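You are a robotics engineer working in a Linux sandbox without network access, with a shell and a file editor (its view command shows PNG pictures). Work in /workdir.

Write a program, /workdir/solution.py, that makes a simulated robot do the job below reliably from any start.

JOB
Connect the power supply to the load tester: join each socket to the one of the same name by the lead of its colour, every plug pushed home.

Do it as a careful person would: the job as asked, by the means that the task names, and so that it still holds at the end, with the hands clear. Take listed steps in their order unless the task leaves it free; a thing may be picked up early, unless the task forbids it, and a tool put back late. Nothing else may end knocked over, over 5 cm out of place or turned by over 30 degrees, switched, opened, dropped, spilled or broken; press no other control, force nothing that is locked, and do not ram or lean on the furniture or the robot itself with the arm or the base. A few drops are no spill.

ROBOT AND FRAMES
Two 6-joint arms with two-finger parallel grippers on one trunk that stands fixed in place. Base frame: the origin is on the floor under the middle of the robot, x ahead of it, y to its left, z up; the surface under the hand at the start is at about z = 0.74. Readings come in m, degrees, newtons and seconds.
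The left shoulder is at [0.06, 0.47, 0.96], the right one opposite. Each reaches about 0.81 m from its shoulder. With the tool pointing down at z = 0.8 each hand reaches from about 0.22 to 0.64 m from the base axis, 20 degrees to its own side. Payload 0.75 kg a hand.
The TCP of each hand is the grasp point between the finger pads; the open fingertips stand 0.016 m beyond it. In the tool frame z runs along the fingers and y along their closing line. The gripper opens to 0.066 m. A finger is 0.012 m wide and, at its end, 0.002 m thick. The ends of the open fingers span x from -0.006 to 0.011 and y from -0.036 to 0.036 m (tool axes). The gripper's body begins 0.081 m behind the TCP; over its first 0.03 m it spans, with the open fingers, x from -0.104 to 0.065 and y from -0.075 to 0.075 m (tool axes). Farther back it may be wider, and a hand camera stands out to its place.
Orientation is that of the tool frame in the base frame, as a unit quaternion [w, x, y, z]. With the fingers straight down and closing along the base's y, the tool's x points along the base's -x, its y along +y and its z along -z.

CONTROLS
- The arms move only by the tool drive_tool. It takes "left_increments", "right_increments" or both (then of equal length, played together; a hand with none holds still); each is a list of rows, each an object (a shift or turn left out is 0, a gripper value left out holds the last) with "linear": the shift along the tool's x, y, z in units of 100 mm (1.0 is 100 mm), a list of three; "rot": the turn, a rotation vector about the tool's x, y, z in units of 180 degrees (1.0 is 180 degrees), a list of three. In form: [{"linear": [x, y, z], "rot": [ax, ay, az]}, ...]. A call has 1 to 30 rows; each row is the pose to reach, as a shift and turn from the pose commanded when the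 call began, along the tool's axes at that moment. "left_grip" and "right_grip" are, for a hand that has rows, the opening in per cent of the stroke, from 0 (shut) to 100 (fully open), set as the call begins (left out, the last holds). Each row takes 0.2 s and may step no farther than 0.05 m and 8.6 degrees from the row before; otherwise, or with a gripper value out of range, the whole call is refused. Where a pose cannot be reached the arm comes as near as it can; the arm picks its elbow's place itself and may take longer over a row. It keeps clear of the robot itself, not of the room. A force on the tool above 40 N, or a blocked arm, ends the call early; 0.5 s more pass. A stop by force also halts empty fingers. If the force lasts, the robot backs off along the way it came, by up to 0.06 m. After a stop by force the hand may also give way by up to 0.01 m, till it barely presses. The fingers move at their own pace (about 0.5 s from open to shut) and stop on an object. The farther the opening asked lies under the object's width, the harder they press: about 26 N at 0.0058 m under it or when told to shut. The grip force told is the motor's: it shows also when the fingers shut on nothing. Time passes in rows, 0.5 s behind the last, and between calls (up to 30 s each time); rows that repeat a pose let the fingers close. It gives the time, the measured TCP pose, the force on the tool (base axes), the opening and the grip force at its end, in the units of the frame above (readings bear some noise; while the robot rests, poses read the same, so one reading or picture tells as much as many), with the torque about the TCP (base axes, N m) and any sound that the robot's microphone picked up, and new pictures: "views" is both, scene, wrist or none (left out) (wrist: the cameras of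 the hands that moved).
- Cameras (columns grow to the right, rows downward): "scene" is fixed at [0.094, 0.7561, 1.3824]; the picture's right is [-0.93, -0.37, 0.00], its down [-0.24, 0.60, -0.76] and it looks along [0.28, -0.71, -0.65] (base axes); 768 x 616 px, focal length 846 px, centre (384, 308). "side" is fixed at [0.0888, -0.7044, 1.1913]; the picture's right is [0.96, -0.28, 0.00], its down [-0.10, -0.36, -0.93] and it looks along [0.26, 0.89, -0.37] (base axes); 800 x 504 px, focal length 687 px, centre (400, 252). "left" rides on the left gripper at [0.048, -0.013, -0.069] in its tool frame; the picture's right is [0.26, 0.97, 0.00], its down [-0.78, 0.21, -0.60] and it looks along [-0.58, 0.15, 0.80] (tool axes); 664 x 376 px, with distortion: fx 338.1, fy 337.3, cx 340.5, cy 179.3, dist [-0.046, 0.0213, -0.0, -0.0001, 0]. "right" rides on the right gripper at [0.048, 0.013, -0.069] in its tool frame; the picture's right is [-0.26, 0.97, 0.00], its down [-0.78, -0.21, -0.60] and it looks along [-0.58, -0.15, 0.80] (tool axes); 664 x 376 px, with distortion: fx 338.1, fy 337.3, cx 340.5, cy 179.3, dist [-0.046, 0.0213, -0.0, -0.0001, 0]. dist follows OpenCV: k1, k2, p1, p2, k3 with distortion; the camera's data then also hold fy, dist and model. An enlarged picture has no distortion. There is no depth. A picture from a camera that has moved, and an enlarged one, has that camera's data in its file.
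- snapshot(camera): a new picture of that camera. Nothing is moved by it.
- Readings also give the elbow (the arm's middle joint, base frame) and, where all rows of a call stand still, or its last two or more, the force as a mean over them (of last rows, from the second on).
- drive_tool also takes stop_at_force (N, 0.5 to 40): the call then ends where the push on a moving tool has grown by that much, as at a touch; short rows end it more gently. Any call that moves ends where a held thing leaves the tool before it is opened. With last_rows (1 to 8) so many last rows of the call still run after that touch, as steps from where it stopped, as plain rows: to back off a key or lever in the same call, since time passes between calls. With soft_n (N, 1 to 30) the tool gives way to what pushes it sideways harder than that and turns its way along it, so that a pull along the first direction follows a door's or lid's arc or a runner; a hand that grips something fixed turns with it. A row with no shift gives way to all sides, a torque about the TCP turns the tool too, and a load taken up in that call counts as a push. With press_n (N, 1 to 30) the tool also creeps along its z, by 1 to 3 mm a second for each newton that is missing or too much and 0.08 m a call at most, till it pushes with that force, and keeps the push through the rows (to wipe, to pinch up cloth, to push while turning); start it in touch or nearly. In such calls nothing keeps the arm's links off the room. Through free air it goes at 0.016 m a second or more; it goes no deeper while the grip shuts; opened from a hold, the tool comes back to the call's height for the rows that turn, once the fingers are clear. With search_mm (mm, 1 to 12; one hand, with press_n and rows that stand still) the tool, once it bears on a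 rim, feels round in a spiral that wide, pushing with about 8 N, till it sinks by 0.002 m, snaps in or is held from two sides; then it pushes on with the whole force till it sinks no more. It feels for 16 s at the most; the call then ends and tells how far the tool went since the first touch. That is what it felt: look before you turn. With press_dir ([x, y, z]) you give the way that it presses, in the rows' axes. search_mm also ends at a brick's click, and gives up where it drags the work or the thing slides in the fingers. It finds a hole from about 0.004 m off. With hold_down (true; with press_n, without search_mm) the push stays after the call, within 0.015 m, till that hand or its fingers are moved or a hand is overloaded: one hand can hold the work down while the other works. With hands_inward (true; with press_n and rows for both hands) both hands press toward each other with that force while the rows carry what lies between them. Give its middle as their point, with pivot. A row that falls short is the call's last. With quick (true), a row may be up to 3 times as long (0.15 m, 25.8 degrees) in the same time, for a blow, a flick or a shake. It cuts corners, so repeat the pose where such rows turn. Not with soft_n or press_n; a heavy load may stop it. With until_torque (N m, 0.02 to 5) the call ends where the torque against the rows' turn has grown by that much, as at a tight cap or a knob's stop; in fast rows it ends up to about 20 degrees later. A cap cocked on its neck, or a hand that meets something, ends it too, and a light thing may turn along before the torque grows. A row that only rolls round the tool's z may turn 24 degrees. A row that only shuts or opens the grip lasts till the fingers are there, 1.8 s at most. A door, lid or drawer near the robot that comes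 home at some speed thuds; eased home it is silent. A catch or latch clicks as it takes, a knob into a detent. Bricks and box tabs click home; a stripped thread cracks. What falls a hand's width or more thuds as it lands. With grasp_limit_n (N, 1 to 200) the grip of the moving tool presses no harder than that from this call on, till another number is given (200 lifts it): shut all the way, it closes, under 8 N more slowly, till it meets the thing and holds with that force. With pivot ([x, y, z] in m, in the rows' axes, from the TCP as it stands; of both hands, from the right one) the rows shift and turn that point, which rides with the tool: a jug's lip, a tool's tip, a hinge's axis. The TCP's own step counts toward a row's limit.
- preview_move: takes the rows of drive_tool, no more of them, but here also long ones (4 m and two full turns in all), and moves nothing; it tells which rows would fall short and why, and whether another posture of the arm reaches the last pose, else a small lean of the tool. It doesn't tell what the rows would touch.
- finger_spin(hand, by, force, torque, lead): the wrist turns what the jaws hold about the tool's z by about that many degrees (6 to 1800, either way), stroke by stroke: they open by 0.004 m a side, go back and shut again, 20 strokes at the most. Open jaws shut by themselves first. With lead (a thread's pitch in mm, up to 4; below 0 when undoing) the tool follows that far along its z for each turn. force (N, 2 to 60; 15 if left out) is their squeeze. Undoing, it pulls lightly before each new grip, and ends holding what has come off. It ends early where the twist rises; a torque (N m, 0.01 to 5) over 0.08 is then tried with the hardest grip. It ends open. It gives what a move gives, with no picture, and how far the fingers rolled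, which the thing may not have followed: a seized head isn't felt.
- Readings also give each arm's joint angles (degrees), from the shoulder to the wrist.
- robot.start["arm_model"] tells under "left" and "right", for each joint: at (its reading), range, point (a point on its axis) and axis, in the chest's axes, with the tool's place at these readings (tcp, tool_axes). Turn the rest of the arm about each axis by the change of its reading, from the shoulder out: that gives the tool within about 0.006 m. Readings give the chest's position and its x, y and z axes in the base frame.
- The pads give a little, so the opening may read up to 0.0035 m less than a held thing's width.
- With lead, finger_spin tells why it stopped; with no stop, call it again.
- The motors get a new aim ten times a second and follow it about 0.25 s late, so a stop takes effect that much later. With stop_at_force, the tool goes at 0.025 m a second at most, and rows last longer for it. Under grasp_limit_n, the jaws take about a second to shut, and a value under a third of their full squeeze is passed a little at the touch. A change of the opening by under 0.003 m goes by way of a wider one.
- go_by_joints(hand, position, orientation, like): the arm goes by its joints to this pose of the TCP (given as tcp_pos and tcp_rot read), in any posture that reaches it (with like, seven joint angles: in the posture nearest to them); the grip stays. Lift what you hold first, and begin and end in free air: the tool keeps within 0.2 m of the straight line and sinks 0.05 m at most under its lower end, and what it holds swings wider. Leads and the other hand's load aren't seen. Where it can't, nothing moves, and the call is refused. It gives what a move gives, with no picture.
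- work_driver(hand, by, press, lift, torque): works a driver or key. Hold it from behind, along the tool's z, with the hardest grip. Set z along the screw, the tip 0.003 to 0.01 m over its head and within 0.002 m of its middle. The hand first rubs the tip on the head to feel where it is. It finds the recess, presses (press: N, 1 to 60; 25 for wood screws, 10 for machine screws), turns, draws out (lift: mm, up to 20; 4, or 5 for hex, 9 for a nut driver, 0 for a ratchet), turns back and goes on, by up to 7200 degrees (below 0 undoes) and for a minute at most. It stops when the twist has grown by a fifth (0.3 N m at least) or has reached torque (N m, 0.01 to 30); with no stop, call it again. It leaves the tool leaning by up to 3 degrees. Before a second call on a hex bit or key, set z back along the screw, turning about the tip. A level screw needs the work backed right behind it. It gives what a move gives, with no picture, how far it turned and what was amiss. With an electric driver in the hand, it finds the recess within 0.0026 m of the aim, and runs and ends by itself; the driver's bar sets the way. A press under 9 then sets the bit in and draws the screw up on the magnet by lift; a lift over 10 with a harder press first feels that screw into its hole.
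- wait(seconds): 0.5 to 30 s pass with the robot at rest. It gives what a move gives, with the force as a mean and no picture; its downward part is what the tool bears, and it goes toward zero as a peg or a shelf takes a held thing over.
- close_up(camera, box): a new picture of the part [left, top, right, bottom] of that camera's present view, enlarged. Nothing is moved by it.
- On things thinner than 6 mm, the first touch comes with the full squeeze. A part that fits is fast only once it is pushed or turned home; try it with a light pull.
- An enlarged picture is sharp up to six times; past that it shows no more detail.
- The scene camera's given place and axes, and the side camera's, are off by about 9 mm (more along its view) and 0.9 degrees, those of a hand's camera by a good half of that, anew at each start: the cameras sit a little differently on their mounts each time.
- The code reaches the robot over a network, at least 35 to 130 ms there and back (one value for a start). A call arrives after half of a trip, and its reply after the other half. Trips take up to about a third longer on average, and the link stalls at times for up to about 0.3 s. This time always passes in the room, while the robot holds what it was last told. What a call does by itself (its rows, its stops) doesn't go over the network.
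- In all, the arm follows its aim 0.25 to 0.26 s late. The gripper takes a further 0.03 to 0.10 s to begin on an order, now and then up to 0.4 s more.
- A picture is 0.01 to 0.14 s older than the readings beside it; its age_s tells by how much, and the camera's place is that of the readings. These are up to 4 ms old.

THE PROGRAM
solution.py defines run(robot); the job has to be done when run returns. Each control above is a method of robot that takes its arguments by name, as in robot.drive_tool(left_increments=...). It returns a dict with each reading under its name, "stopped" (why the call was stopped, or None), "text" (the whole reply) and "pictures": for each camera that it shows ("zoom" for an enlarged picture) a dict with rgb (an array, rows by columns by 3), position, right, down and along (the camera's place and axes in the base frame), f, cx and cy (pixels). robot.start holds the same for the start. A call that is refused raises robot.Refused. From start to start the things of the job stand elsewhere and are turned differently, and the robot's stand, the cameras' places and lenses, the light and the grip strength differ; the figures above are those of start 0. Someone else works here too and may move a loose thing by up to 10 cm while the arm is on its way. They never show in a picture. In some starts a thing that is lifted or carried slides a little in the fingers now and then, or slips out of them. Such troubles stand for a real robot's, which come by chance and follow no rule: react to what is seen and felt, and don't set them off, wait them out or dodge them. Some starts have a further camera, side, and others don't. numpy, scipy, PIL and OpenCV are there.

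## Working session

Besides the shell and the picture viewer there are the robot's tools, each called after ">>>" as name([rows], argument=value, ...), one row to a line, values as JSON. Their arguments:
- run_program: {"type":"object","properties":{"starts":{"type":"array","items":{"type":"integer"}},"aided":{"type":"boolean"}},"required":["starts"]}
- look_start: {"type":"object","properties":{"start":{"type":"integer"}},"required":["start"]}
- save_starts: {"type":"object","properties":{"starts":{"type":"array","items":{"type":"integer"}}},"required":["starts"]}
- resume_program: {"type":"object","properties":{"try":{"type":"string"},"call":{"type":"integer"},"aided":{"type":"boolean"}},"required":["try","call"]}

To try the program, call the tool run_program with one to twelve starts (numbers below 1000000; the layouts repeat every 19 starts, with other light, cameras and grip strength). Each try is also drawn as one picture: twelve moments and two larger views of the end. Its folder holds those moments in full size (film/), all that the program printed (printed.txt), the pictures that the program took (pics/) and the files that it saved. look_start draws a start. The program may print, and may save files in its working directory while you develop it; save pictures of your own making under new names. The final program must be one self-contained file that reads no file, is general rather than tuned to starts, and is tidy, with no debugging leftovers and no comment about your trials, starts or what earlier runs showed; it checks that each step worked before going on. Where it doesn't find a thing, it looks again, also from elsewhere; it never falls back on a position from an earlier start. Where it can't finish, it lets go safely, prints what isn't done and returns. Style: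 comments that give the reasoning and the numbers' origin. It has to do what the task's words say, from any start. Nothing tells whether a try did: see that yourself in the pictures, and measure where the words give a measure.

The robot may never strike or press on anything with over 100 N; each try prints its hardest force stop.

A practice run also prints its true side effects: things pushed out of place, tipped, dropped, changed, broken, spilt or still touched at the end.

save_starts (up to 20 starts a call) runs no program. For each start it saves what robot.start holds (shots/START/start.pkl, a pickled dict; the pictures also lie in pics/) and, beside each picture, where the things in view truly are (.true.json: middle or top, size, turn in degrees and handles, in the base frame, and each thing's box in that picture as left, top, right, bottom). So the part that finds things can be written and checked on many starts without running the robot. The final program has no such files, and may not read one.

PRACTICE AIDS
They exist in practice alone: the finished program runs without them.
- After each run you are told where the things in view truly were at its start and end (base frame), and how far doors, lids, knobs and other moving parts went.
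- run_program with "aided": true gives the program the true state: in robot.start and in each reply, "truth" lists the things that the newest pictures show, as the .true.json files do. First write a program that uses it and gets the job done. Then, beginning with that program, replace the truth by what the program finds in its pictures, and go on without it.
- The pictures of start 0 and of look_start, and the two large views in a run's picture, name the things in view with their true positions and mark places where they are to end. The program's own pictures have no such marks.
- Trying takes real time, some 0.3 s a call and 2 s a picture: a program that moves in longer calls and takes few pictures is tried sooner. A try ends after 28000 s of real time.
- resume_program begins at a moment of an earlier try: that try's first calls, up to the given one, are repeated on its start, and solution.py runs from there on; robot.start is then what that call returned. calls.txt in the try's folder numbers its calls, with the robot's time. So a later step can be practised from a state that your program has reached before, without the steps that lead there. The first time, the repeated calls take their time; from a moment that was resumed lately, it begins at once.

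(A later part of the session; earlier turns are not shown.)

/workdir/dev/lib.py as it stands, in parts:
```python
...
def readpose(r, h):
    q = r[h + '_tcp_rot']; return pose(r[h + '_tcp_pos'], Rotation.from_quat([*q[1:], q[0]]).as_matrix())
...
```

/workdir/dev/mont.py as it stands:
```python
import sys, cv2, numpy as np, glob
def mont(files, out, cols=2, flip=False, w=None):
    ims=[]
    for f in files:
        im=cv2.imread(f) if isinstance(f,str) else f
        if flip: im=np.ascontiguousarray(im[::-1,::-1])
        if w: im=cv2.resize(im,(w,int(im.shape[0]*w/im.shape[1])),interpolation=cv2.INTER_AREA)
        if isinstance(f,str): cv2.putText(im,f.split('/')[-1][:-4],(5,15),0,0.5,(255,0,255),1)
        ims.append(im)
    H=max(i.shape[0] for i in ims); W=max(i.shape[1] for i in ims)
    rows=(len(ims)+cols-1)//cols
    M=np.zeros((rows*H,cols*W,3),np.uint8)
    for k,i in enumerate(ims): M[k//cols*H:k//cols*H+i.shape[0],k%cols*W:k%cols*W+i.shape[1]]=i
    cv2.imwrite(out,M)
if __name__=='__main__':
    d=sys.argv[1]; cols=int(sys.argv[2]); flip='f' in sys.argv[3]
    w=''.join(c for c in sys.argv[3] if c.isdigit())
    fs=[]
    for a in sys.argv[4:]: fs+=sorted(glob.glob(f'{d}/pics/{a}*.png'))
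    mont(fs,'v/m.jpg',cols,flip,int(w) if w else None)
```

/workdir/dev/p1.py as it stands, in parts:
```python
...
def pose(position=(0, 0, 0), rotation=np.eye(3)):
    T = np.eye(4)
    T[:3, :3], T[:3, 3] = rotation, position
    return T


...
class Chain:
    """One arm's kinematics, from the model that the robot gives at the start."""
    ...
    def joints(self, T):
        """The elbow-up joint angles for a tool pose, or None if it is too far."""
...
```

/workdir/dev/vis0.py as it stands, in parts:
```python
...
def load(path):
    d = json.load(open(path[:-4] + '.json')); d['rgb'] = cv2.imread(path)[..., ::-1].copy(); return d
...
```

```bash
cd /workdir; cat dev/p2.py; cat dev/lib.py; cat dev/base.py
```

```text
# ---------------------------------------------------------------- the things
# Sizes in mm, measured in close-up pictures of the parts.

COLOURS = ('orange', 'blue', 'red', 'yellow', 'green')
# Hue and how far it may stray, in degrees. Overexposed yellow drifts to 60.
HUES = {'red': (1, 11), 'orange': (24, 9), 'yellow': (49, 14), 'green': (132, 20), 'blue': (220, 16)}
# A box's frame: on the table under the middle of its panel, x into the box.
SOCKETS = {
    'supply': {'orange': (37.3, 21.3), 'blue': (-15.4, 21.3), 'red': (-62.0, 21.3),
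               'yellow': (4.9, 57.5), 'green': (-39.7, 57.5)},
    'tester': {'orange': (90.5, 21.3), 'yellow': (33.9, 21.3), 'blue': (-14.7, 21.3),
               'green': (-61.2, 21.3), 'red': (-111.8, 21.3)}}
WIDTH = {'orange': 42.4, 'blue': 17.2, 'red': 25.6, 'yellow': 21.4, 'green': 13.0}
FRAME_HEIGHT = {c: 16.7 if c == 'red' else 20.4 for c in COLOURS}
FRAME_RIM = 6.6


def socket_at(box, colour):
    return np.array([0.0, *SOCKETS[box][colour]]) * MM


class Edges:
    """Points along a thing's edges, each with the edge's direction, the way out of
    the thing, and the colour that lies on the inner side."""

    def __init__(self, segments, pitch):
        rows = []
        for k, (a, b, out, colour) in enumerate(segments):
            a, b = np.array(a, float), np.array(b, float)
            count = max(2, int(round(norm(b - a) / pitch)))
            for share in (np.arange(count) + 0.5) / count:
                rows.append(np.r_[(a + share * (b - a)) * MM, unit(b - a), out, colour, k])
        rows = np.array(rows)
        self.points, self.along, self.out = rows[:, :3], rows[:, 3:6], rows[:, 6:9]
        self.colour, self.segment = rows[:, 9].astype(int), rows[:, 10].astype(int)


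def panel_edges(box):
    """The outer edges of the sockets' coloured frames, short of their round corners."""
    segments = []
    for k, colour in enumerate(COLOURS):
        y, z = SOCKETS[box][colour]
        w, h = (WIDTH[colour] + FRAME_RIM) / 2, FRAME_HEIGHT[colour] / 2
        for s in (-1, 1):
            segments.append(((0, y - w + 2, z + s * h), (0, y + w - 2, z + s * h), (0, 0, s), k))
            segments.append(((0, y + s * w, z - h + 2), (0, y + s * w, z + h - 2), (0, s, 0), k))
    return Edges(segments, 1.5)


# ---------------------------------------------------------------- pictures

def colour_scores(rgb):
    """For each pixel and each of COLOURS, 0 to 1: how surely it has that colour."""
    hsv = cv2.cvtColor(np.float32(rgb) / 255, cv2.COLOR_RGB2HSV)
    vivid = np.clip((hsv[..., 1] - 0.24) / 0.16, 0, 1) * np.clip((hsv[..., 1] * hsv[..., 2] - 0.04) / 0.04, 0, 1)
    scores = []
    for colour in COLOURS:
        hue, spread = HUES[colour]
        off = np.abs((hsv[..., 0] - hue + 180) % 360 - 180)
        scores.append(vivid * np.clip((spread - off) / 4 + 0.5, 0, 1))
    return np.stack(scores, -1)


def sample(image, uv):
    uv = np.float32(uv)
    return cv2.remap(image, uv[..., 0], uv[..., 1], cv2.INTER_LINEAR, borderMode=cv2.BORDER_REPLICATE)


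class View:
    """A picture with its camera's lens."""

    def __init__(self, picture):
        self.rgb = np.float32(picture['rgb'])
        self.size = np.array(self.rgb.shape[1::-1])
        self.f = np.array([picture['f'], picture.get('fy', picture['f'])])
        # The centre is given from the picture's corner; pixels are counted by their middles.
        self.centre = np.array([picture['cx'], picture['cy']]) - 0.5
        self.k1, self.k2 = picture.get('dist', (0, 0))[:2]
        axes = np.array([picture['right'], picture['down'], picture['along']]).T
        self.read = pose(picture['position'], Rotation.from_matrix(axes).as_matrix())
        self.scores = colour_scores(self.rgb)

    def project(self, X):
        xy = X[..., :2] / np.maximum(X[..., 2:], 1e-3)
        r2 = np.minimum((xy ** 2).sum(-1, keepdims=True), 3.0)
        return xy * (1 + self.k1 * r2 + self.k2 * r2 ** 2) * self.f + self.centre

    def rays(self, uv):
        bent = (np.asarray(uv, float) - self.centre) / self.f
        xy = bent
        for _ in range(4):
            r2 = (xy ** 2).sum(-1, keepdims=True)
            xy = bent / (1 + self.k1 * r2 + self.k2 * r2 ** 2)
        return unit(np.concatenate([xy, np.ones_like(xy[..., :1])], -1))

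    def inside(self, uv, border=0):
        return ((uv >= border) & (uv <= self.size - 1 - border)).all(-1)


def find_edges(view, uv, normal, colour, reach, depth):
    """Look along each normal, up to `reach` pixels, for the place where its colour ends.
    The colour is to fill `depth` pixels before it. Gives the offsets and their worth."""
    side = int(np.clip(depth, 2, 5))
    steps = np.arange(-reach - side, reach + side + 1)
    scores = colour_scores(sample(view.rgb, uv[:, None] + steps[:, None] * normal[:, None]))
    total = np.cumsum(scores[np.arange(len(uv)), :, colour], 1)
    total = np.pad(total, ((0, 0), (1, 0)))
    fall = (2 * total[:, side:-side] - total[:, :-2 * side] - total[:, 2 * side:]) / side
    places = np.arange(fall.shape[1]) - reach - 0.5
    best = np.argmax(fall - 0.3 * (places / (reach + 1)) ** 2, 1)
    offset, worth = places[best], fall[np.arange(len(uv)), best]
    # Finer: where the pixels are half way between the colours on the two sides.
    half = min(side + 0.5, 3.0)
    steps = np.linspace(-half, half, 13)
    for _ in range(2):
        line = sample(view.rgb, uv[:, None] + (offset[:, None] + steps)[..., None] * normal[:, None])
        line = line - 0.7 * line.mean(-1, keepdims=True)
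        inner, outer = line[:, :2].mean(1), line[:, -2:].mean(1)
        change = inner - outer
        share = np.einsum('nkc,nc->nk', line - outer[:, None], change) / ((change ** 2).sum(1)[:, None] + 1)
        share = np.clip(share, -0.2, 1.2)
        offset = offset + np.clip((share.mean(1) - 0.5) * 2 * half * 13 / 12, -1.5, 1.5)
    return offset, np.clip((worth - 0.25) / 0.3, 0, 1) * np.clip(norm(change) / 12, 0, 1)


def image_normals(view, T, edges, chosen):
    points = edges.points[chosen]
    uv = view.project(place(T, points))
    along = unit(view.project(place(T, points + edges.along[chosen] * 1e-4)) - uv)
    normal = along[:, ::-1] * (1, -1)
    out = view.project(place(T, points + edges.out[chosen] * 1e-4)) - uv
    return uv, normal * np.where((normal * out).sum(1) < 0, -1, 1)[:, None]


class Fit:
    """A thing's pose in a camera's axes, what the picture alone tells of it (the
    information matrix of a step), and how many of its edge points were found."""

    def __init__(self, T, information, found, expected):
        self.T, self.information, self.found, self.expected = T, information, found, expected
        self.share = found / max(expected, 1)


def fit_edges(view, edges, T, prior, spread, visible, reaches=(4, 2, 1, 0.5), depth=2.5):
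    """Move the pose T till its edges lie on the picture's. `prior` is the pose believed
    beforehand and `spread` the covariance of a step from it. `visible` tells which edge
    points a pose shows. The search narrows through `reaches`; these and `depth` are in mm."""
    stiffness = np.linalg.inv(spread)
    information, found, expected = np.zeros((6, 6)), 0, 0
    for reach in reaches:
        scale = view.f[0] * MM / norm(place(T, edges.points.mean(0)))
        chosen = np.flatnonzero(visible(T) & view.inside(view.project(place(T, edges.points)), 4))
        if len(chosen) < 6:
            return Fit(T, np.zeros((6, 6)), 0, len(chosen))
        pixels = max(2, int(round(reach * scale)))
        uv, normal = image_normals(view, T, edges, chosen)
        offset, worth = find_edges(view, uv, normal, edges.colour[chosen], pixels, depth * scale)
        target, points = uv + offset[:, None] * normal, edges.points[chosen]
        # The points of one edge share its error, so together they count as two or three.
        crowd = np.maximum(np.bincount(edges.segment[chosen])[edges.segment[chosen]] / 2.5, 1)
        noise = np.hypot(0.2, 0.04 * scale)

        def misses(pose_):
            return ((view.project(place(pose_, points)) - target) * normal).sum(1)

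        for narrowing in (0.7, 0.45, 0.3, 0.2):
            miss = misses(T)
            J = np.stack([(misses(stepped(T, d)) - miss) / 1e-5 for d in np.eye(6) * 1e-5], 1)
            band = max(pixels * narrowing, 2 * noise)
            weight = worth / (1 + (miss / band) ** 2) ** 2 / crowd / max(noise, band / 3) ** 2
            information = J.T @ (weight[:, None] * J)
            pull = J.T @ (weight * miss) + stiffness @ step_to(prior, T)
            T = stepped(T, -np.linalg.solve(information + stiffness, pull))
        hit = (worth > 0.3) & (np.abs(misses(T)) < max(0.9, 0.25 * scale))
        found, expected = int(hit.sum()), len(chosen)
    fit = Fit(T, information, found, expected)
    fit.chosen, fit.hit, fit.target, fit.normal, fit.worth = chosen, hit, target, normal, worth
    return fit


def spread_of(shift, angle):
    return np.diag(np.r_[np.ones(3) * shift * MM, np.ones(3) * angle * DEG] ** 2)


def frame_blobs(view):
    """Hollow patches of colour, as (colour, ray to the middle, angular width)."""
    blobs = []
    for k, colour in enumerate(COLOURS):
        mask = np.uint8(view.scores[..., k] > 0.4)
        for contour in cv2.findContours(mask, cv2.RETR_EXTERNAL, cv2.CHAIN_APPROX_SIMPLE)[0]:
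            hull = cv2.convexHull(contour)
            moments = cv2.moments(hull)
            if moments['m00'] < 40:
                continue
            middle = np.array([moments['m10'], moments['m01']]) / moments['m00']
            core = middle + 0.25 * (hull[:, 0] - middle)
            if sample(np.float32(mask), core[None]).mean() < 0.35:
                blobs.append((colour, view.rays(middle), max(cv2.minAreaRect(hull)[1]) / view.f[0]))
    return blobs


def find_panel(view, camera, box, table, edges, visible):
    """Find a box by its pattern of frames, knowing only that it stands on the table and
    faces the robot. Gives its Fit, or None."""
    blobs, best, R = frame_blobs(view), None, camera[:3, :3].T
    tried = set()
    for pair in itertools.combinations(blobs, 2):
        if pair[0][0] == pair[1][0]:
            continue
        across = [np.eye(3) - np.outer(ray, ray) for _, ray, _ in pair]
        shift = -np.linalg.solve(sum(across) + 1e-9 * np.eye(3),
                                 sum(A @ R @ socket_at(box, b[0]) for A, b in zip(across, pair)))
        T = pose(shift, R)
        if shift[2] < 0.03 or abs((camera @ T)[2, 3] - table) > 0.06:
            continue
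        matched = {}
        for k, (colour, ray, width) in enumerate(blobs):
            X = place(T, socket_at(box, colour))
            size = width * norm(X) / MM / (WIDTH[colour] + FRAME_RIM)
            if norm(X - ray * (X @ ray)) < 0.011 and 0.5 < size < 1.9:
                matched[colour] = k
        key = tuple(sorted(matched.values()))
        if len(matched) < 3 or key in tried:
            continue
        tried.add(key)

        def misses(step):
            X = place(stepped(T, step), [socket_at(box, blobs[k][0]) for k in key])
            return np.r_[(unit(X) - [blobs[k][1] for k in key]).ravel() / 0.004, step[3:] / (4 * DEG)]

        near = stepped(T, least_squares(misses, np.zeros(6), loss='soft_l1', x_scale=0.01).x)
        fit = fit_edges(view, edges, near, T, spread_of(40, 5), visible)
        if fit.found > 70 and (best is None or fit.found > best.found):
            best = fit
    return best
import glob, json, pickle, sys
for _f in sorted(glob.glob('/workdir/dev/p[0-9]*.py')):
    exec(compile(open(_f).read(), _f, 'exec'))
np.set_printoptions(precision=2, suppress=True, linewidth=200)
def loadpic(path):
    d = json.load(open(path[:-4] + '.json')); d['rgb'] = cv2.imread(path)[..., ::-1].copy(); return d
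def start(s): return pickle.load(open(f'/workdir/shots/{s}/start.pkl', 'rb'))
def readpose(r, h):
    q = r[h + '_tcp_rot']; return pose(r[h + '_tcp_pos'], Rotation.from_quat([*q[1:], q[0]]).as_matrix())
def show(step): return np.r_[step[:3] / MM, step[3:] / DEG]
from mont import mont
import numpy as np, cv2, pickle, time
from scipy.spatial.transform import Rotation as Rot

DOWN = np.array([[-1., 0, 0], [0, 1, 0], [0, 0, -1]])
def rz(d): return Rot.from_euler('z', d, degrees=True).as_matrix()
def ry(d): return Rot.from_euler('y', d, degrees=True).as_matrix()
def rx(d): return Rot.from_euler('x', d, degrees=True).as_matrix()
def quat_R(q): return Rot.from_quat([q[1], q[2], q[3], q[0]]).as_matrix()
def rotvec(R): return Rot.from_matrix(R).as_rotvec()
def expm(v): return Rot.from_rotvec(v).as_matrix()
def tool(yaw=0, lean=0): return rz(yaw) @ ry(-lean) @ DOWN

class Rig:
    def __init__(s, robot):
        s.r = robot; s.last = robot.start; s.log = []
        s.cmd = {h: s.pose(h) for h in ('left', 'right')}
    def pose(s, h):
        return np.array(s.last[h + '_tcp_pos'], float), quat_R(s.last[h + '_tcp_rot'])
    def rows(s, h, poses):
        p0, R0 = s.cmd[h]
        return [{'linear': [float(x) for x in R0.T @ (p - p0) * 10], 'rot': [float(x) for x in rotvec(R0.T @ R) / np.pi]} for p, R in poses]
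    def move(s, goals, step=0.03, turn=7, hold=0, nmin=1, **kw):
        n = nmin
        for h, (p, R) in goals.items():
            p0, R0 = s.cmd[h]
            n = max(n, int(np.ceil(np.linalg.norm(p - p0) / step)), int(np.ceil(np.degrees(np.linalg.norm(rotvec(R0.T @ R))) / turn)))
        paths = {}
        for h, (p, R) in goals.items():
            p0, R0 = s.cmd[h]; v = rotvec(R0.T @ R)
            paths[h] = [(p0 + (p - p0) * min(1, i / n), R0 @ expm(v * min(1, i / n))) for i in range(1, n + hold + 1)]
        for k in range(0, n + hold, 30):
            a = {h + '_increments': s.rows(h, paths[h][k:k + 30]) for h in goals}
            s.last = s.r.drive_tool(**a, **kw)
            for h in goals: s.cmd[h] = paths[h][k:k + 30][-1]
            if s.last['stopped']:
                print('STOPPED', s.last['stopped'])
                for h in goals: s.cmd[h] = s.pose(h)
                break
        return s.last
    def err(s, h):
        p, R = s.pose(h); p0, R0 = s.cmd[h]
        return np.round((p - p0) * 1000, 1), np.round(np.degrees(rotvec(R @ R0.T)), 2)
```

```bash
cd /workdir; cat dev/e3.py dev/e4.py; cat dev/t1.py dev/t2.py dev/t3.py dev/mont.py; ls runs runs/005_start10 runs/005_start10/pics | head -120
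```

```text
def run(robot):
    g = Rig(robot); LEAN = 20
    def zoom(cam, box):
        return robot.close_up(camera=cam, box=[int(b) for b in box])
    def show(tag):
        r = g.last
        print(tag, r['time_s'], [(h, r[h + '_tcp_pos'], g.err(h)[0].tolist(), r[h + '_force'], r[h + '_width'], r[h + '_gripper_force'], r[h + '_joint angles']) for h in ('left', 'right')])
        if 'truth' in r: print('   ', [(t['centre'], t['yaw'], t['tilt']) for t in r['truth'] if t['name'] == COL + ' block plug'])
    COL = 'red'
    P = sorted([t for t in robot.start['truth'] if t['name'] == COL + ' block plug'], key=lambda t: -t['centre'][1])
    G = {}
    for h, t in zip(('left', 'right'), P):
        yaw = t['yaw'] + 90
        yaw = (yaw + 180) % 360 - 180
        a = rz(yaw)[:, 0]
        G[h] = (np.array([t['centre'][0], t['centre'][1], 0.74 + 0.018]) - 0.0075 * a, yaw)
    up = np.array([0, 0, 1.])
    g.move({h: (G[h][0] + 0.10 * up, tool(G[h][1], LEAN)) for h in G}, views='both'); show('high')
    g.move({h: (G[h][0] + 0.04 * up, tool(G[h][1], LEAN)) for h in G}, views='both', left_grip=65, right_grip=65); show('hover')
    g.move({h: (G[h][0] + 0.012 * up, tool(G[h][1], LEAN)) for h in G}, views='wrist', step=0.01); show('low')
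    for k in range(5):
        g.move({h: (G[h][0] + (0.003 - 0.003 * k) * up, tool(G[h][1], LEAN)) for h in G}, step=0.005); show('down')
    g.move({h: g.cmd[h] for h in G}, left_grip=0, right_grip=0, hold=3, views='wrist'); show('grip')
    g.move({h: (G[h][0] + 0.06 * up, tool(G[h][1], LEAN)) for h in G}, step=0.015, views='both'); show('lift')
    zoom('left', [200, 60, 420, 200]); zoom('right', [260, 60, 480, 200])
    goal = {'left': np.array([0.43, 0.14, 0.79]), 'right': np.array([0.43, -0.13, 0.79])}
    for k in range(1, 5):
        f = k / 4
        g.move({h: (G[h][0] * (1 - f) + goal[h] * f + 0.06 * (1 - f) * up, tool(G[h][1] * (1 - f), LEAN)) for h in G}, views='both' if k % 2 == 0 else 'none'); show('carry')
    zoom('left', [200, 60, 420, 200]); zoom('right', [260, 60, 480, 200])
def run(robot):
    import pickle
    g = Rig(robot); log = []
    rng = np.random.default_rng(1)
    def note(tag):
        r = {k: v for k, v in g.last.items() if k not in ('text',)}
        r['tag'] = tag; r['cmd'] = dict(g.cmd); log.append(r)
    note('start')
    T = [t['centre'] for t in robot.start['truth'] if 'plug' in t['name']]
    ym = np.mean([c[1] for c in T]); xf = np.mean([c[0] for c in T]) + 0.14
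    tgt = {'left': np.array([xf, ym + 0.185, 0.78]), 'right': np.array([xf, ym - 0.085, 0.77])}
    def aim(h, yaw, lean, roll, dist):
        R = rz(yaw) @ rx(roll) @ ry(-lean) @ DOWN
        s = -1 if h == 'left' else 1
        ray = np.array([-0.048, -0.013 * s, 0.069 + 0.035]); ray /= np.linalg.norm(ray)
        cam = tgt[h] - R @ ray * dist
        return cam - R @ np.array([0.048, 0.013 * s, -0.069]), R
    for yaw, lean, roll, dist in [(0, 20, 0, 0.26), (0, 0, 0, 0.25), (25, 25, 0, 0.22), (50, 30, 10, 0.24), (30, 10, -10, 0.28), (0, 35, 0, 0.2), (-25, 25, 0, 0.22), (-50, 30, -10, 0.24), (-30, 10, 10, 0.28), (0, 20, 0, 0.18), (0, 30, 15, 0.30), (0, 30, -15, 0.19)]:
        g.move({h: aim(h, yaw, lean, roll, dist) for h in tgt}, views='wrist', hold=2); note('cal')
    base = {h: aim(h, 0, 20, 0, 0.19) for h in tgt}
    for d in [(0, 0, 0), (0, 0, 20), (0, 0, 0), (0, 15, 0), (0, 0, 0), (0, -15, 0), (0, 0, 0), (-20, 0, 0), (0, 0, 0)]:
        g.move({h: (base[h][0] + np.array(d) / 1000, base[h][1]) for h in tgt}, views='wrist' if d == (0, 0, 0) else 'none', hold=2); note('lash')
    # decaying shake
    for amp, dec, per in [(0.010, 0.7, 1), (0.010, 0.7, 2), (0.008, 0.8, 1)]:
        for d in [(0, 0, 20), (0, 15, 0), (0, 0, -15), (-20, -10, 0)]:
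            g.move({h: (base[h][0] + np.array(d) / 1000, base[h][1]) for h in tgt})
            n = int(np.log(0.08) / np.log(dec))
            off = [np.array([0.25, 0.25, 1.0]) * amp * dec ** k * (-1) ** k for k in range(n) for _ in range(per)] + [np.zeros(3)]
            g.last = robot.drive_tool(**{h + '_increments': g.rows(h, [(base[h][0] + o, base[h][1]) for o in off]) for h in tgt})
            g.cmd = dict(base); note('shake')
            print(amp, dec, per, d, g.err('left')[0], g.err('right')[0])
    pickle.dump(log, open('log.pkl', 'wb'))
from lib import *
import time
s=start(0)
for h in HANDS:
    ch=Chain(s['arm_model'][h],np.array(s['chest position'])); print(ch.axes.round(3).tolist(), ch.upper,ch.fore,ch.crank/DEG,ch.wrist)
    for r in pickle.load(open('runs/005_start10/log.pkl','rb'))[1:12:4]:
        q=np.array(r[h+'_joint angles'])[ch.real]*DEG
        print(show(step_to(ch.forward(q),readpose(r,h))), (ch.joints(readpose(r,h))-q)/DEG)
E={b:panel_edges(b) for b in SOCKETS}
for n in range(19):
    s=start(n); out=[]
    for cam in ('left','right','scene','side'):
        v=View(s['pictures'][cam])
        for b in SOCKETS:
            f=find_panel(v,v.read,b,0.74,E[b],lambda T: np.ones(len(E[b].points),bool))
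            if f: out.append(f'{cam} {b[0]} {((v.read@f.T)[:3,3]*1000).round().astype(int)} {f.found}')
    print(n,out)
from lib import *
E={b:panel_edges(b) for b in SOCKETS}
for n in (10,8):
  L=pickle.load(open(f'runs/005_start{n}/log.pkl','rb'))
  for h,b in (('left','supply'),('right','tester')):
    ch=Chain(L[0]['arm_model'][h],np.array([0,0,0.96])); M=[]
    for r in L[1:]:
        if h not in r.get('pictures',{}): continue
        v=View(r['pictures'][h])
        f=find_panel(v,v.read,b,0.74,E[b],lambda T: np.ones(len(E[b].points),bool))
        if f is None: continue
        T=readpose(r,h); M.append((T,ch.joints(T),inverse(T)@v.read,f,r['tag']))
    X0=M[0][2]; B0=M[0][0]@X0@M[0][3].T; B0=pose(B0[:3,3]*[1,1,0]+[0,0,0.74])
    def grav(q):
        F=ch.links(q); pts=[place(F[1],ch.points[2]*0.6+ch.shoulder*0.4),place(F[2],(ch.points[2]+ch.points[4])/2),place(F[4],ch.points[4]+[0,0,0.08])]
        m=[0.8,0.7,0.9]; out=[]
        for j,first in ((1,0),(2,1),(3,2),(4,2)):
            o=place(F[j],ch.points[j]); a=F[j][:3,:3]@ch.axes[j]
            out.append(sum(m[i]*np.cross(pts[i]-o,[0,0,-9.8])@a for i in range(first,3)))
        return np.r_[0,out,0]
    G=[grav(m[1]) for m in M]
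    for name,use in (('mount',(0,0,0)),('mount+joints',(1,0,0)),('m+j+flex',(1,1,0)),('m+j+flex+scale',(1,1,1))):
        def res(x,raw=False):
            B=pose(B0[:3,3]+x[:3],turned(x[3])); out=[]
            for (T,q,X,f,tag),g in zip(M,G):
                Tt=ch.forward(q+use[0]*x[10:16]+use[1]*x[16:22]*g)@inverse(ch.forward(q))@T
                P=inverse(stepped(Tt@X0,x[4:10]))@B
                Fm=f.T.copy(); Fm[:3,3]*=1+use[2]*x[22]
                d=step_to(Fm,P)
                if raw: out.append(show(d)); continue
                C=np.linalg.inv(f.information+np.eye(6)*1e-3)+spread_of(0.2,0.1)
                out.append(np.linalg.cholesky(np.linalg.inv(C)).T@d)
            if raw: return np.array(out)
            ms=(0.006,0.6*DEG) if use[0] else (0.02,5*DEG)
            return np.r_[np.concatenate(out),x[2]/0.003,x[4:7]/ms[0],x[7:10]/ms[1],x[10:16]/(3*DEG),x[16:22]/(1*DEG),x[22]/0.05]
        s=least_squares(res,np.zeros(23),x_scale=0.01,loss='soft_l1')
        x=s.x; r=res(x,True)
        print(n,h,name,len(M),'cost',round(s.cost),'rms',np.sqrt((r**2).mean(0)))
        if use[0]: print('     box',(B0[:3,3]+x[:3])*1000,round(x[3]/DEG,2),'mount',show(x[4:10]),'q',x[10:16]/DEG,'flex',x[16:22]/DEG,'sc',round(x[22],4))
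    print(r[-5:])
from lib import *
E={b:panel_edges(b) for b in SOCKETS}
def rect(path,b,mode,zt=0):
    v=View(loadpic(path)); f=find_panel(v,v.read,b,0.745,E[b],lambda T: np.ones(len(E[b].points),bool))
    s=3; Y=np.arange(150,-170,-1/s)
    if mode=='front':
        Z=np.arange(95,-20,-1/s); X=np.stack([np.zeros((len(Z),len(Y))),*np.meshgrid(Y,Z)],-1); V=Z
    else:
        V=np.arange(150,-15,-1/s); yy,xx=np.meshgrid(Y,V); X=np.stack([xx,yy,np.full_like(xx,zt)],-1)
    im=np.uint8(sample(v.rgb,v.project(place(f.T,X*MM)))[...,::-1]).copy()
    for y in range(-160,150,20):
        u=int((150-y)*s); cv2.line(im,(u,0),(u,8),(0,0,255)); cv2.putText(im,str(y),(u-10,20),0,0.35,(0,0,255))
    for z in range(-10,int(V[0]),10):
        u=int((V[0]-z)*s); cv2.line(im,(0,u),(8,u),(0,0,255)); cv2.putText(im,str(z),(10,u+4),0,0.35,(0,0,255))
    return im
mont([rect('runs/002_start0/pics/001_left.png','supply','front'),rect('runs/003_start5/pics/002_right.png','tester','front'),
      rect('runs/005_start10/pics/002_left.png','supply','top',78),rect('runs/005_start10/pics/006_right.png','tester','top',47)],'v/m.jpg',2)
import sys, cv2, numpy as np, glob
def mont(files, out, cols=2, flip=False, w=None):
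    ims=[]
    for f in files:
        im=cv2.imread(f) if isinstance(f,str) else f
        if flip: im=np.ascontiguousarray(im[::-1,::-1])
        if w: im=cv2.resize(im,(w,int(im.shape[0]*w/im.shape[1])),interpolation=cv2.INTER_AREA)
        if isinstance(f,str): cv2.putText(im,f.split('/')[-1][:-4],(5,15),0,0.5,(255,0,255),1)
        ims.append(im)
    H=max(i.shape[0] for i in ims); W=max(i.shape[1] for i in ims)
    rows=(len(ims)+cols-1)//cols
    M=np.zeros((rows*H,cols*W,3),np.uint8)
    for k,i in enumerate(ims): M[k//cols*H:k//cols*H+i.shape[0],k%cols*W:k%cols*W+i.shape[1]]=i
    cv2.imwrite(out,M)
if __name__=='__main__':
    d=sys.argv[1]; cols=int(sys.argv[2]); flip='f' in sys.argv[3]
    w=''.join(c for c in sys.argv[3] if c.isdigit())
    fs=[]
    for a in sys.argv[4:]: fs+=sorted(glob.glob(f'{d}/pics/{a}*.png'))
    mont(fs,'v/m.jpg',cols,flip,int(w) if w else None)
runs:
002_start0
003_start10
003_start5
004_start5
005_start10
005_start8

runs/005_start10:
calls.txt
film
film.png
log.pkl
pics
printed.txt
solution.py

runs/005_start10/pics:
000_left.json
000_left.png
000_right.json
000_right.png
000_scene.json
000_scene.png
000_side.json
000_side.png
001_left.json
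001_left.png
001_right.json
001_right.png
002_left.json
002_left.png
002_right.json
002_right.png
003_left.json
003_left.png
003_right.json
003_right.png
005_left.json
005_left.png
005_right.json
005_right.png
006_left.json
006_left.png
006_right.json
006_right.png
007_left.json
007_left.png
007_right.json
007_right.png
009_left.json
009_left.png
009_right.json
009_right.png
010_left.json
010_left.png
010_right.json
010_right.png
011_left.json
011_left.png
011_right.json
011_right.png
013_left.json
013_left.png
013_right.json
013_right.png
014_left.json
014_left.png
014_right.json
014_right.png
015_left.json
015_left.png
015_right.json
015_right.png
017_left.json
017_left.png
017_right.json
017_right.png
019_left.json
019_left.png
019_right.json
019_right.png
022_left.json
022_left.png
022_right.json
022_right.png
024_left.json
024_left.png
024_right.json
024_right.png
026_left.json
026_left.png
026_right.json
026_right.png
```

View /workdir/start0/pics/000_scene.png

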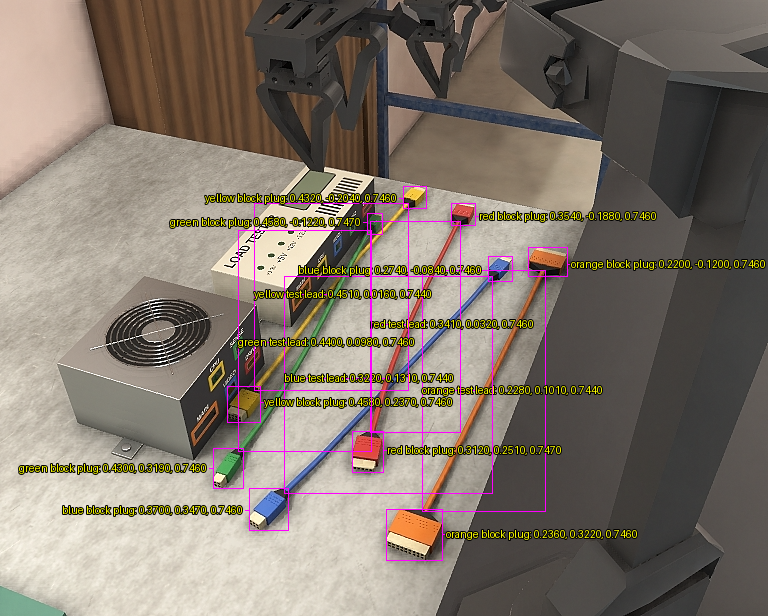

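```bash
cd /workdir; ls runs/004_start5/pics | grep png | tr '\n' ' '; cat runs/004_start5/calls.txt | cut -c1-160; ls runs/003_start5/pics runs/003_start10/pics runs/002_start0/pics | grep png | tr '\n' ' '
```

```text
000_left.png 000_right.png 000_scene.png 000_side.png 001_left.png 001_right.png 001_scene.png 002_left.png 002_right.png 002_scene.png 003_left.png 003_right.png 010_left.png 010_right.png 011_left.png 011_right.png 011_scene.png 012_zoom.png 013_zoom.png 015_left.png 015_right.png 015_scene.png 017_left.png 017_right.png 017_scene.png 018_zoom.png 019_zoom.png 1 3.7 s drive_tool
2 4.8 s drive_tool
3 6.1 s drive_tool
4 7.1 s drive_tool
5 8.0 s drive_tool
6 9.0 s drive_tool
7 9.8 s drive_tool
8 10.6 s drive_tool
9 12.2 s drive_tool
10 13.9 s drive_tool
11 14.0 s close_up
12 14.2 s close_up
13 15.6 s drive_tool
14 17.0 s drive_tool
15 18.5 s drive_tool
16 20.0 s drive_tool
17 20.2 s close_up
18 20.3 s close_up
000_left.png 000_right.png 000_scene.png 000_side.png 001_left.png 001_right.png 001_scene.png 002_zoom.png 003_zoom.png 004_left.png 004_right.png 004_scene.png 005_zoom.png 006_zoom.png 007_zoom.png 008_zoom.png 009_zoom.png 010_zoom.png 011_zoom.png 012_zoom.png 013_left.png 013_right.png 013_scene.png 014_zoom.png 000_left.png 000_right.png 000_scene.png 000_side.png 001_left.png 001_right.png 002_left.png 002_right.png 003_left.png 003_right.png 004_left.png 004_right.png 104_zoom.png 106_zoom.png 107_zoom.png 000_left.png 000_right.png 000_scene.png 000_side.png 001_left.png 001_right.png 002_left.png 002_right.png 003_left.png 003_right.png 004_left.png 004_right.png 103_zoom.png 106_zoom.png 107_zoom.png 
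```

```bash
cd /workdir; python3 dev/mont.py runs/004_start5 2 f664 002_l 002_r 003_l 003_r 017_l 017_r 018_z 019_z && echo ok
```

```text
ok
```

View /workdir/v/m.jpg

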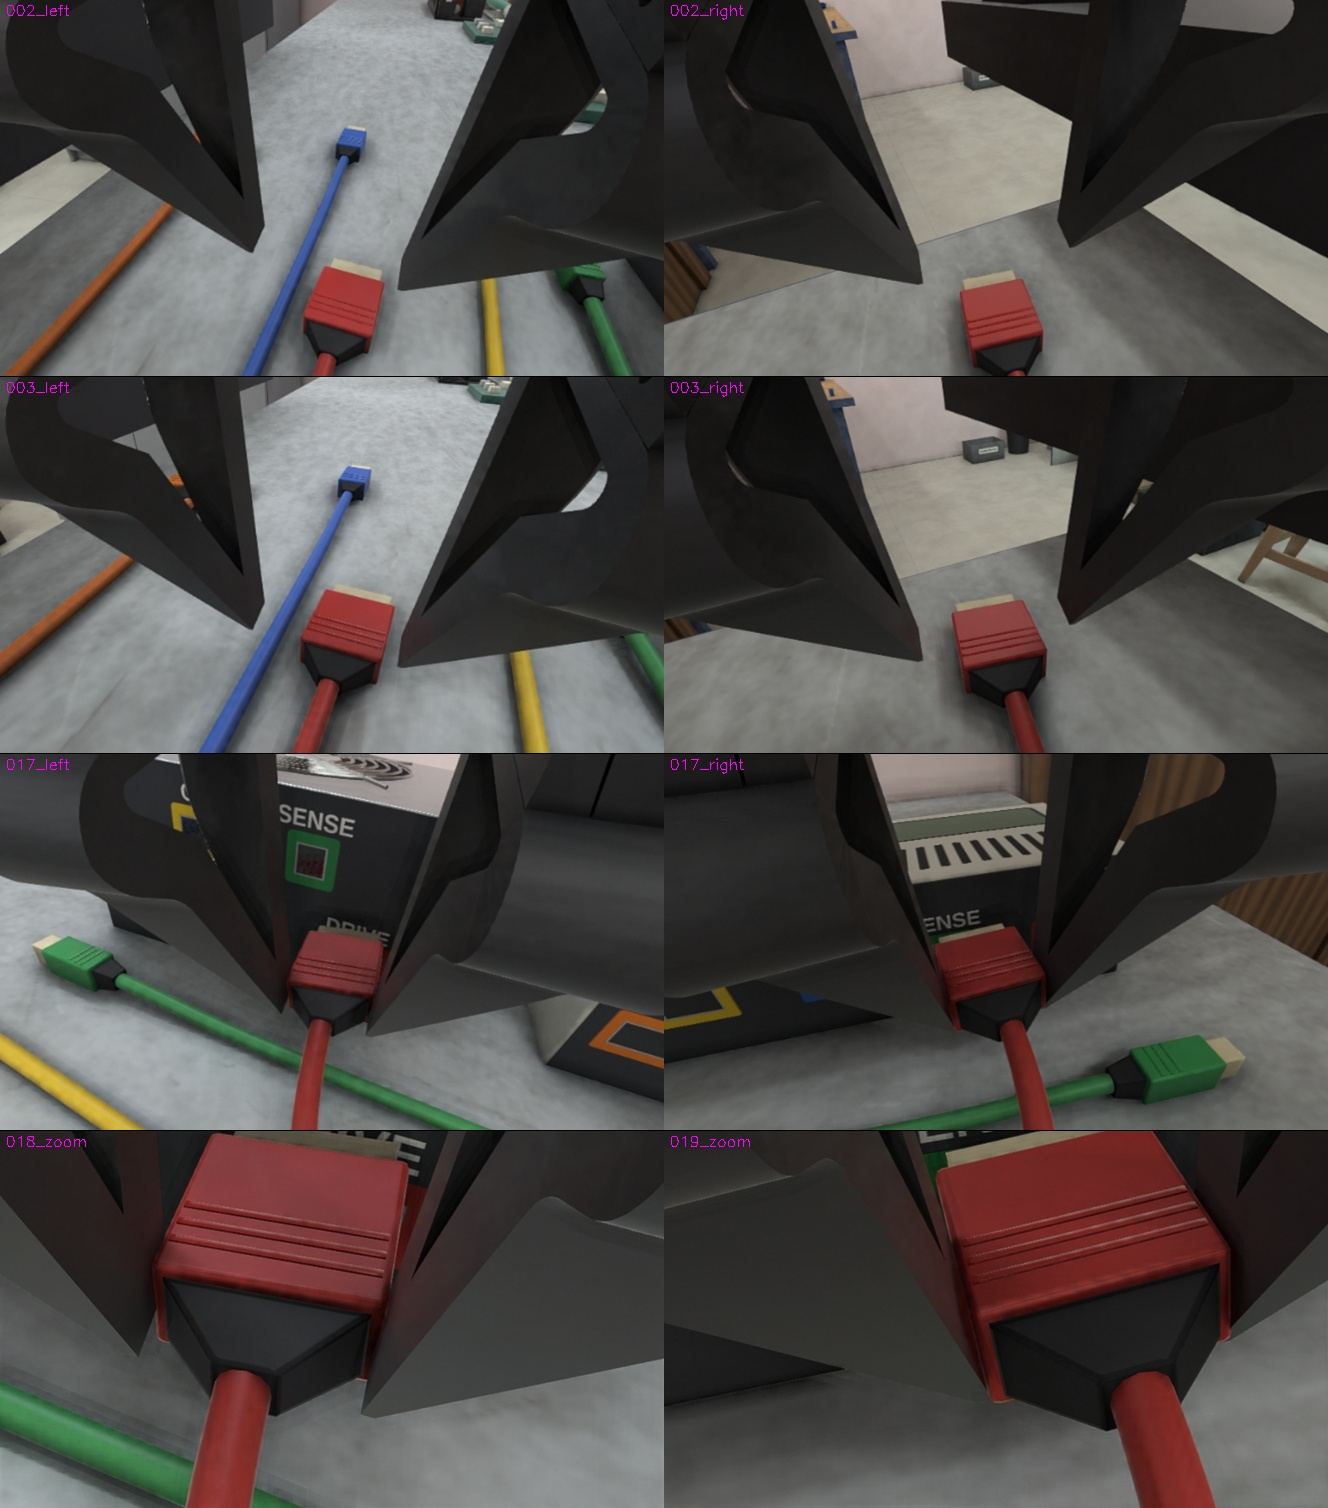

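```bash
cd /workdir; cat > dev/t4.py <<'EOF'
from lib import *
for n in (10,):
  L=pickle.load(open(f'runs/005_start{n}/log.pkl','rb'))
  for h in ('left',):
    ch=Chain(L[0]['arm_model'][h],np.array([0,0,0.96]))
    prev=None
    for r in L[:23]:
        c=ch.joints(pose(*r['cmd'][h])); q=ch.joints(readpose(r,h))
        if prev is not None: print(r['tag'][:3],'dc',((c-prev)/DEG).round(0),'q-c',((q-c)/DEG),'F',r[h+'_force'])
        prev=c
r=L[5]; print({k:v for k,v in r.items() if k not in('pictures','cmd','truth')}); print({k:v for k,v in r['pictures']['left'].items() if k!='rgb'})
EOF
python3 dev/t4.py
```

```text
cal dc [ -2.  -4.  34. -20. -43.  10.] q-c [ 0.03 -0.16 -0.34  0.24  0.27 -0.22] F [0.6, -0.5, 0.0]
cal dc [-12.  14. -27.  20.  25. -24.] q-c [ 0.16 -0.53  0.58 -0.03 -0.47  0.28] F [-2.4, 2.8, -0.5]
cal dc [ 16.   2.  13. -29. -17.  56.] q-c [ 0.   -0.46 -0.27  0.11  0.09 -0.15] F [-0.6, 0.0, 1.0]
cal dc [  2.  28. -49.   3.  40.  10.] q-c [-0.08 -0.13 -0.16  0.1   0.05 -0.36] F [-2.8, 4.3, -0.2]
cal dc [ -9. -40.  50.  18. -38. -23.] q-c [-0.03  0.76 -0.12 -0.25  0.09  0.08] F [2.5, -2.6, 0.3]
cal dc [  6.   4.  24. -48. -26.  17.] q-c [-0.28 -0.22 -0.74  0.43  0.13 -0.44] F [1.0, 0.0, 0.5]
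cal dc [-14. -10.   3.  44.  -7. -76.] q-c [ 0.05  0.86 -0.08  0.74 -0.32 -0.66] F [2.0, -1.1, -1.0]
cal dc [-25.   0.   2.  56.  11. -90.] q-c [ 12.29  -1.12   1.01 -19.53 -12.08  36.58] F [3.1, -1.3, -0.5]
cal dc [ 32.   1. -20. -58.  24.  88.] q-c [  5.5   11.2  -13.47  -4.45  10.22  16.9 ] F [-1.3, 2.5, -0.3]
cal dc [ -3.  13.   1.  -7. -21.  36.] q-c [  4.46   8.78 -12.22  -5.96  12.22  16.83] F [-0.3, -0.7, 1.6]
cal dc [ 25.  -4.   0. -17.  23.  26.] q-c [  0.36  17.3  -23.79   2.43  16.08   3.66] F [-1.1, 2.3, 0.1]
cal dc [-27.  -4.  20.  -4. -51.   1.] q-c [  8.18   8.75 -11.06  -8.08  17.27  21.45] F [1.5, -2.3, -1.5]
las dc [  3.   7. -19.  21.  29. -26.] q-c [  4.69   8.82 -12.15  -6.11  12.44  17.17] F [-2.7, 1.4, 0.4]
las dc [ 0. -2. -1.  1.  3. -2.] q-c [  4.63  10.76 -12.34  -6.26  12.21  17.17] F [-0.5, -0.7, -1.8]
las dc [ 0.  2.  1. -1. -3.  2.] q-c [  4.43   8.89 -13.15  -5.57  13.04  16.54] F [0.7, -0.3, 0.7]
las dc [-2. -2.  2.  0. -1. -1.] q-c [  5.2    9.84 -12.28  -6.24  12.78  18.22] F [2.1, -2.6, -0.2]
las dc [ 2.  2. -2. -0.  1.  1.] q-c [  4.41   9.18 -12.51  -6.03  12.47  16.84] F [-1.8, 2.4, 0.0]
las dc [ 2.  2. -3. -0.  1.  1.] q-c [  3.75   9.63 -13.34  -5.57  12.67  15.66] F [-1.6, 2.7, -0.5]
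las dc [-2. -2.  3.  0. -1. -1.] q-c [  4.54  10.57 -13.07  -5.73  12.83  16.98] F [2.1, -2.4, -0.9]
las dc [ 2. -2.  4. -1. -1.  3.] q-c [  4.71  10.96 -13.54  -5.04  13.27  16.52] F [2.8, -3.2, -0.6]
las dc [-2.  2. -4.  1.  1. -3.] q-c [  4.53   8.76 -12.02  -6.05  12.48  17.09] F [-1.9, 2.4, 0.3]
sha dc [0. 0. 0. 0. 0. 0.] q-c [  4.48   9.05 -12.62  -5.84  12.55  16.97] F [-0.4, 0.2, 0.2]
{'stopped': None, 'time_s': 9.8, 'left_tcp_pos': [0.3893, 0.1724, 0.9444], 'left_tcp_rot': [0.105, -0.264, 0.957, -0.055], 'left_force': [2.5, -2.6, 0.3], 'left_mean force': [1.89, -2.02, -0.01], 'left_moment': [0.08, 0.02, 0.01], 'left_width': 0.0659, 'left_gripper_force': 0.0, 'left_joint angles': [45.4, 12.2, 0.0, 97.7, -8.6, 58.9, 79.9], 'left_elbow': [0.1465, 0.3833, 1.2411], 'right_tcp_pos': [0.3683, -0.0667, 0.932], 'right_tcp_rot': [0.105, -0.264, 0.957, -0.061], 'right_force': [-2.1, -3.2, -0.5], 'right_mean force': [-1.83, -2.75, -0.25], 'right_moment': [0.07, 0.02, 0.0], 'right_width': 0.0661, 'right_gripper_force': 0.0, 'right_joint angles': [57.8, 29.3, 0.0, 73.5, -13.8, 73.4, 30.4], 'right_elbow': [0.1683, -0.3012, 1.19], "left joints allow a turn about the tool's z of": [250.0, -90.0], "right joints allow a turn about the tool's z of": [140.0, -200.0], 'chest position': [-0.0001, 0.0001, 0.9599], 'chest axes': [[1.0, 0.0, 0.0], [0.0, 1.0, 0.0], [0.0, 0.0, 1.0]], 'tag': 'cal'}
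{'position': array([0.34, 0.14, 1.01]), 'right': array([-0.69,  0.69, -0.2 ]), 'down': array([0.41, 0.61, 0.68]), 'along': array([ 0.59,  0.39, -0.71]), 'f': 338.1, 'cx': 340.5, 'cy': 179.3, 'fy': 337.3, 'dist': array([-0.05,  0.02, -0.  , -0.  ,  0.  ]), 'model': 'radial', 'age_s': 0.019}
```

```bash
cd /workdir; cat runs/005_start10/pics/002_left.json; echo; python3 dev/mont.py runs/002_start0 3 f500 002_z 003_z 005_z 006_z 007_z 008_z 009_z 010_z 011_z 012_z 014_z 013_l && echo ok; python3 -c "
import json;d=json.load(open('shots/0/pics/000_scene.true.json'));print(d if isinstance(d,list) else d.keys())" | cut -c1-1200
```

```text
{"position": [0.3749, 0.1841, 1.008], "right": [-0.2574, 0.9663, -0.0032], "down": [0.7724, 0.2077, 0.6002], "along": [0.5805, 0.152, -0.7999], "f": 338.1, "cx": 340.5, "cy": 179.3, "fy": 337.3, "dist": [-0.046, 0.0213, -0.0, -0.0001, 0], "model": "radial", "age_s": 0.022}
ok
dict_keys(['time_s', 'things'])
```

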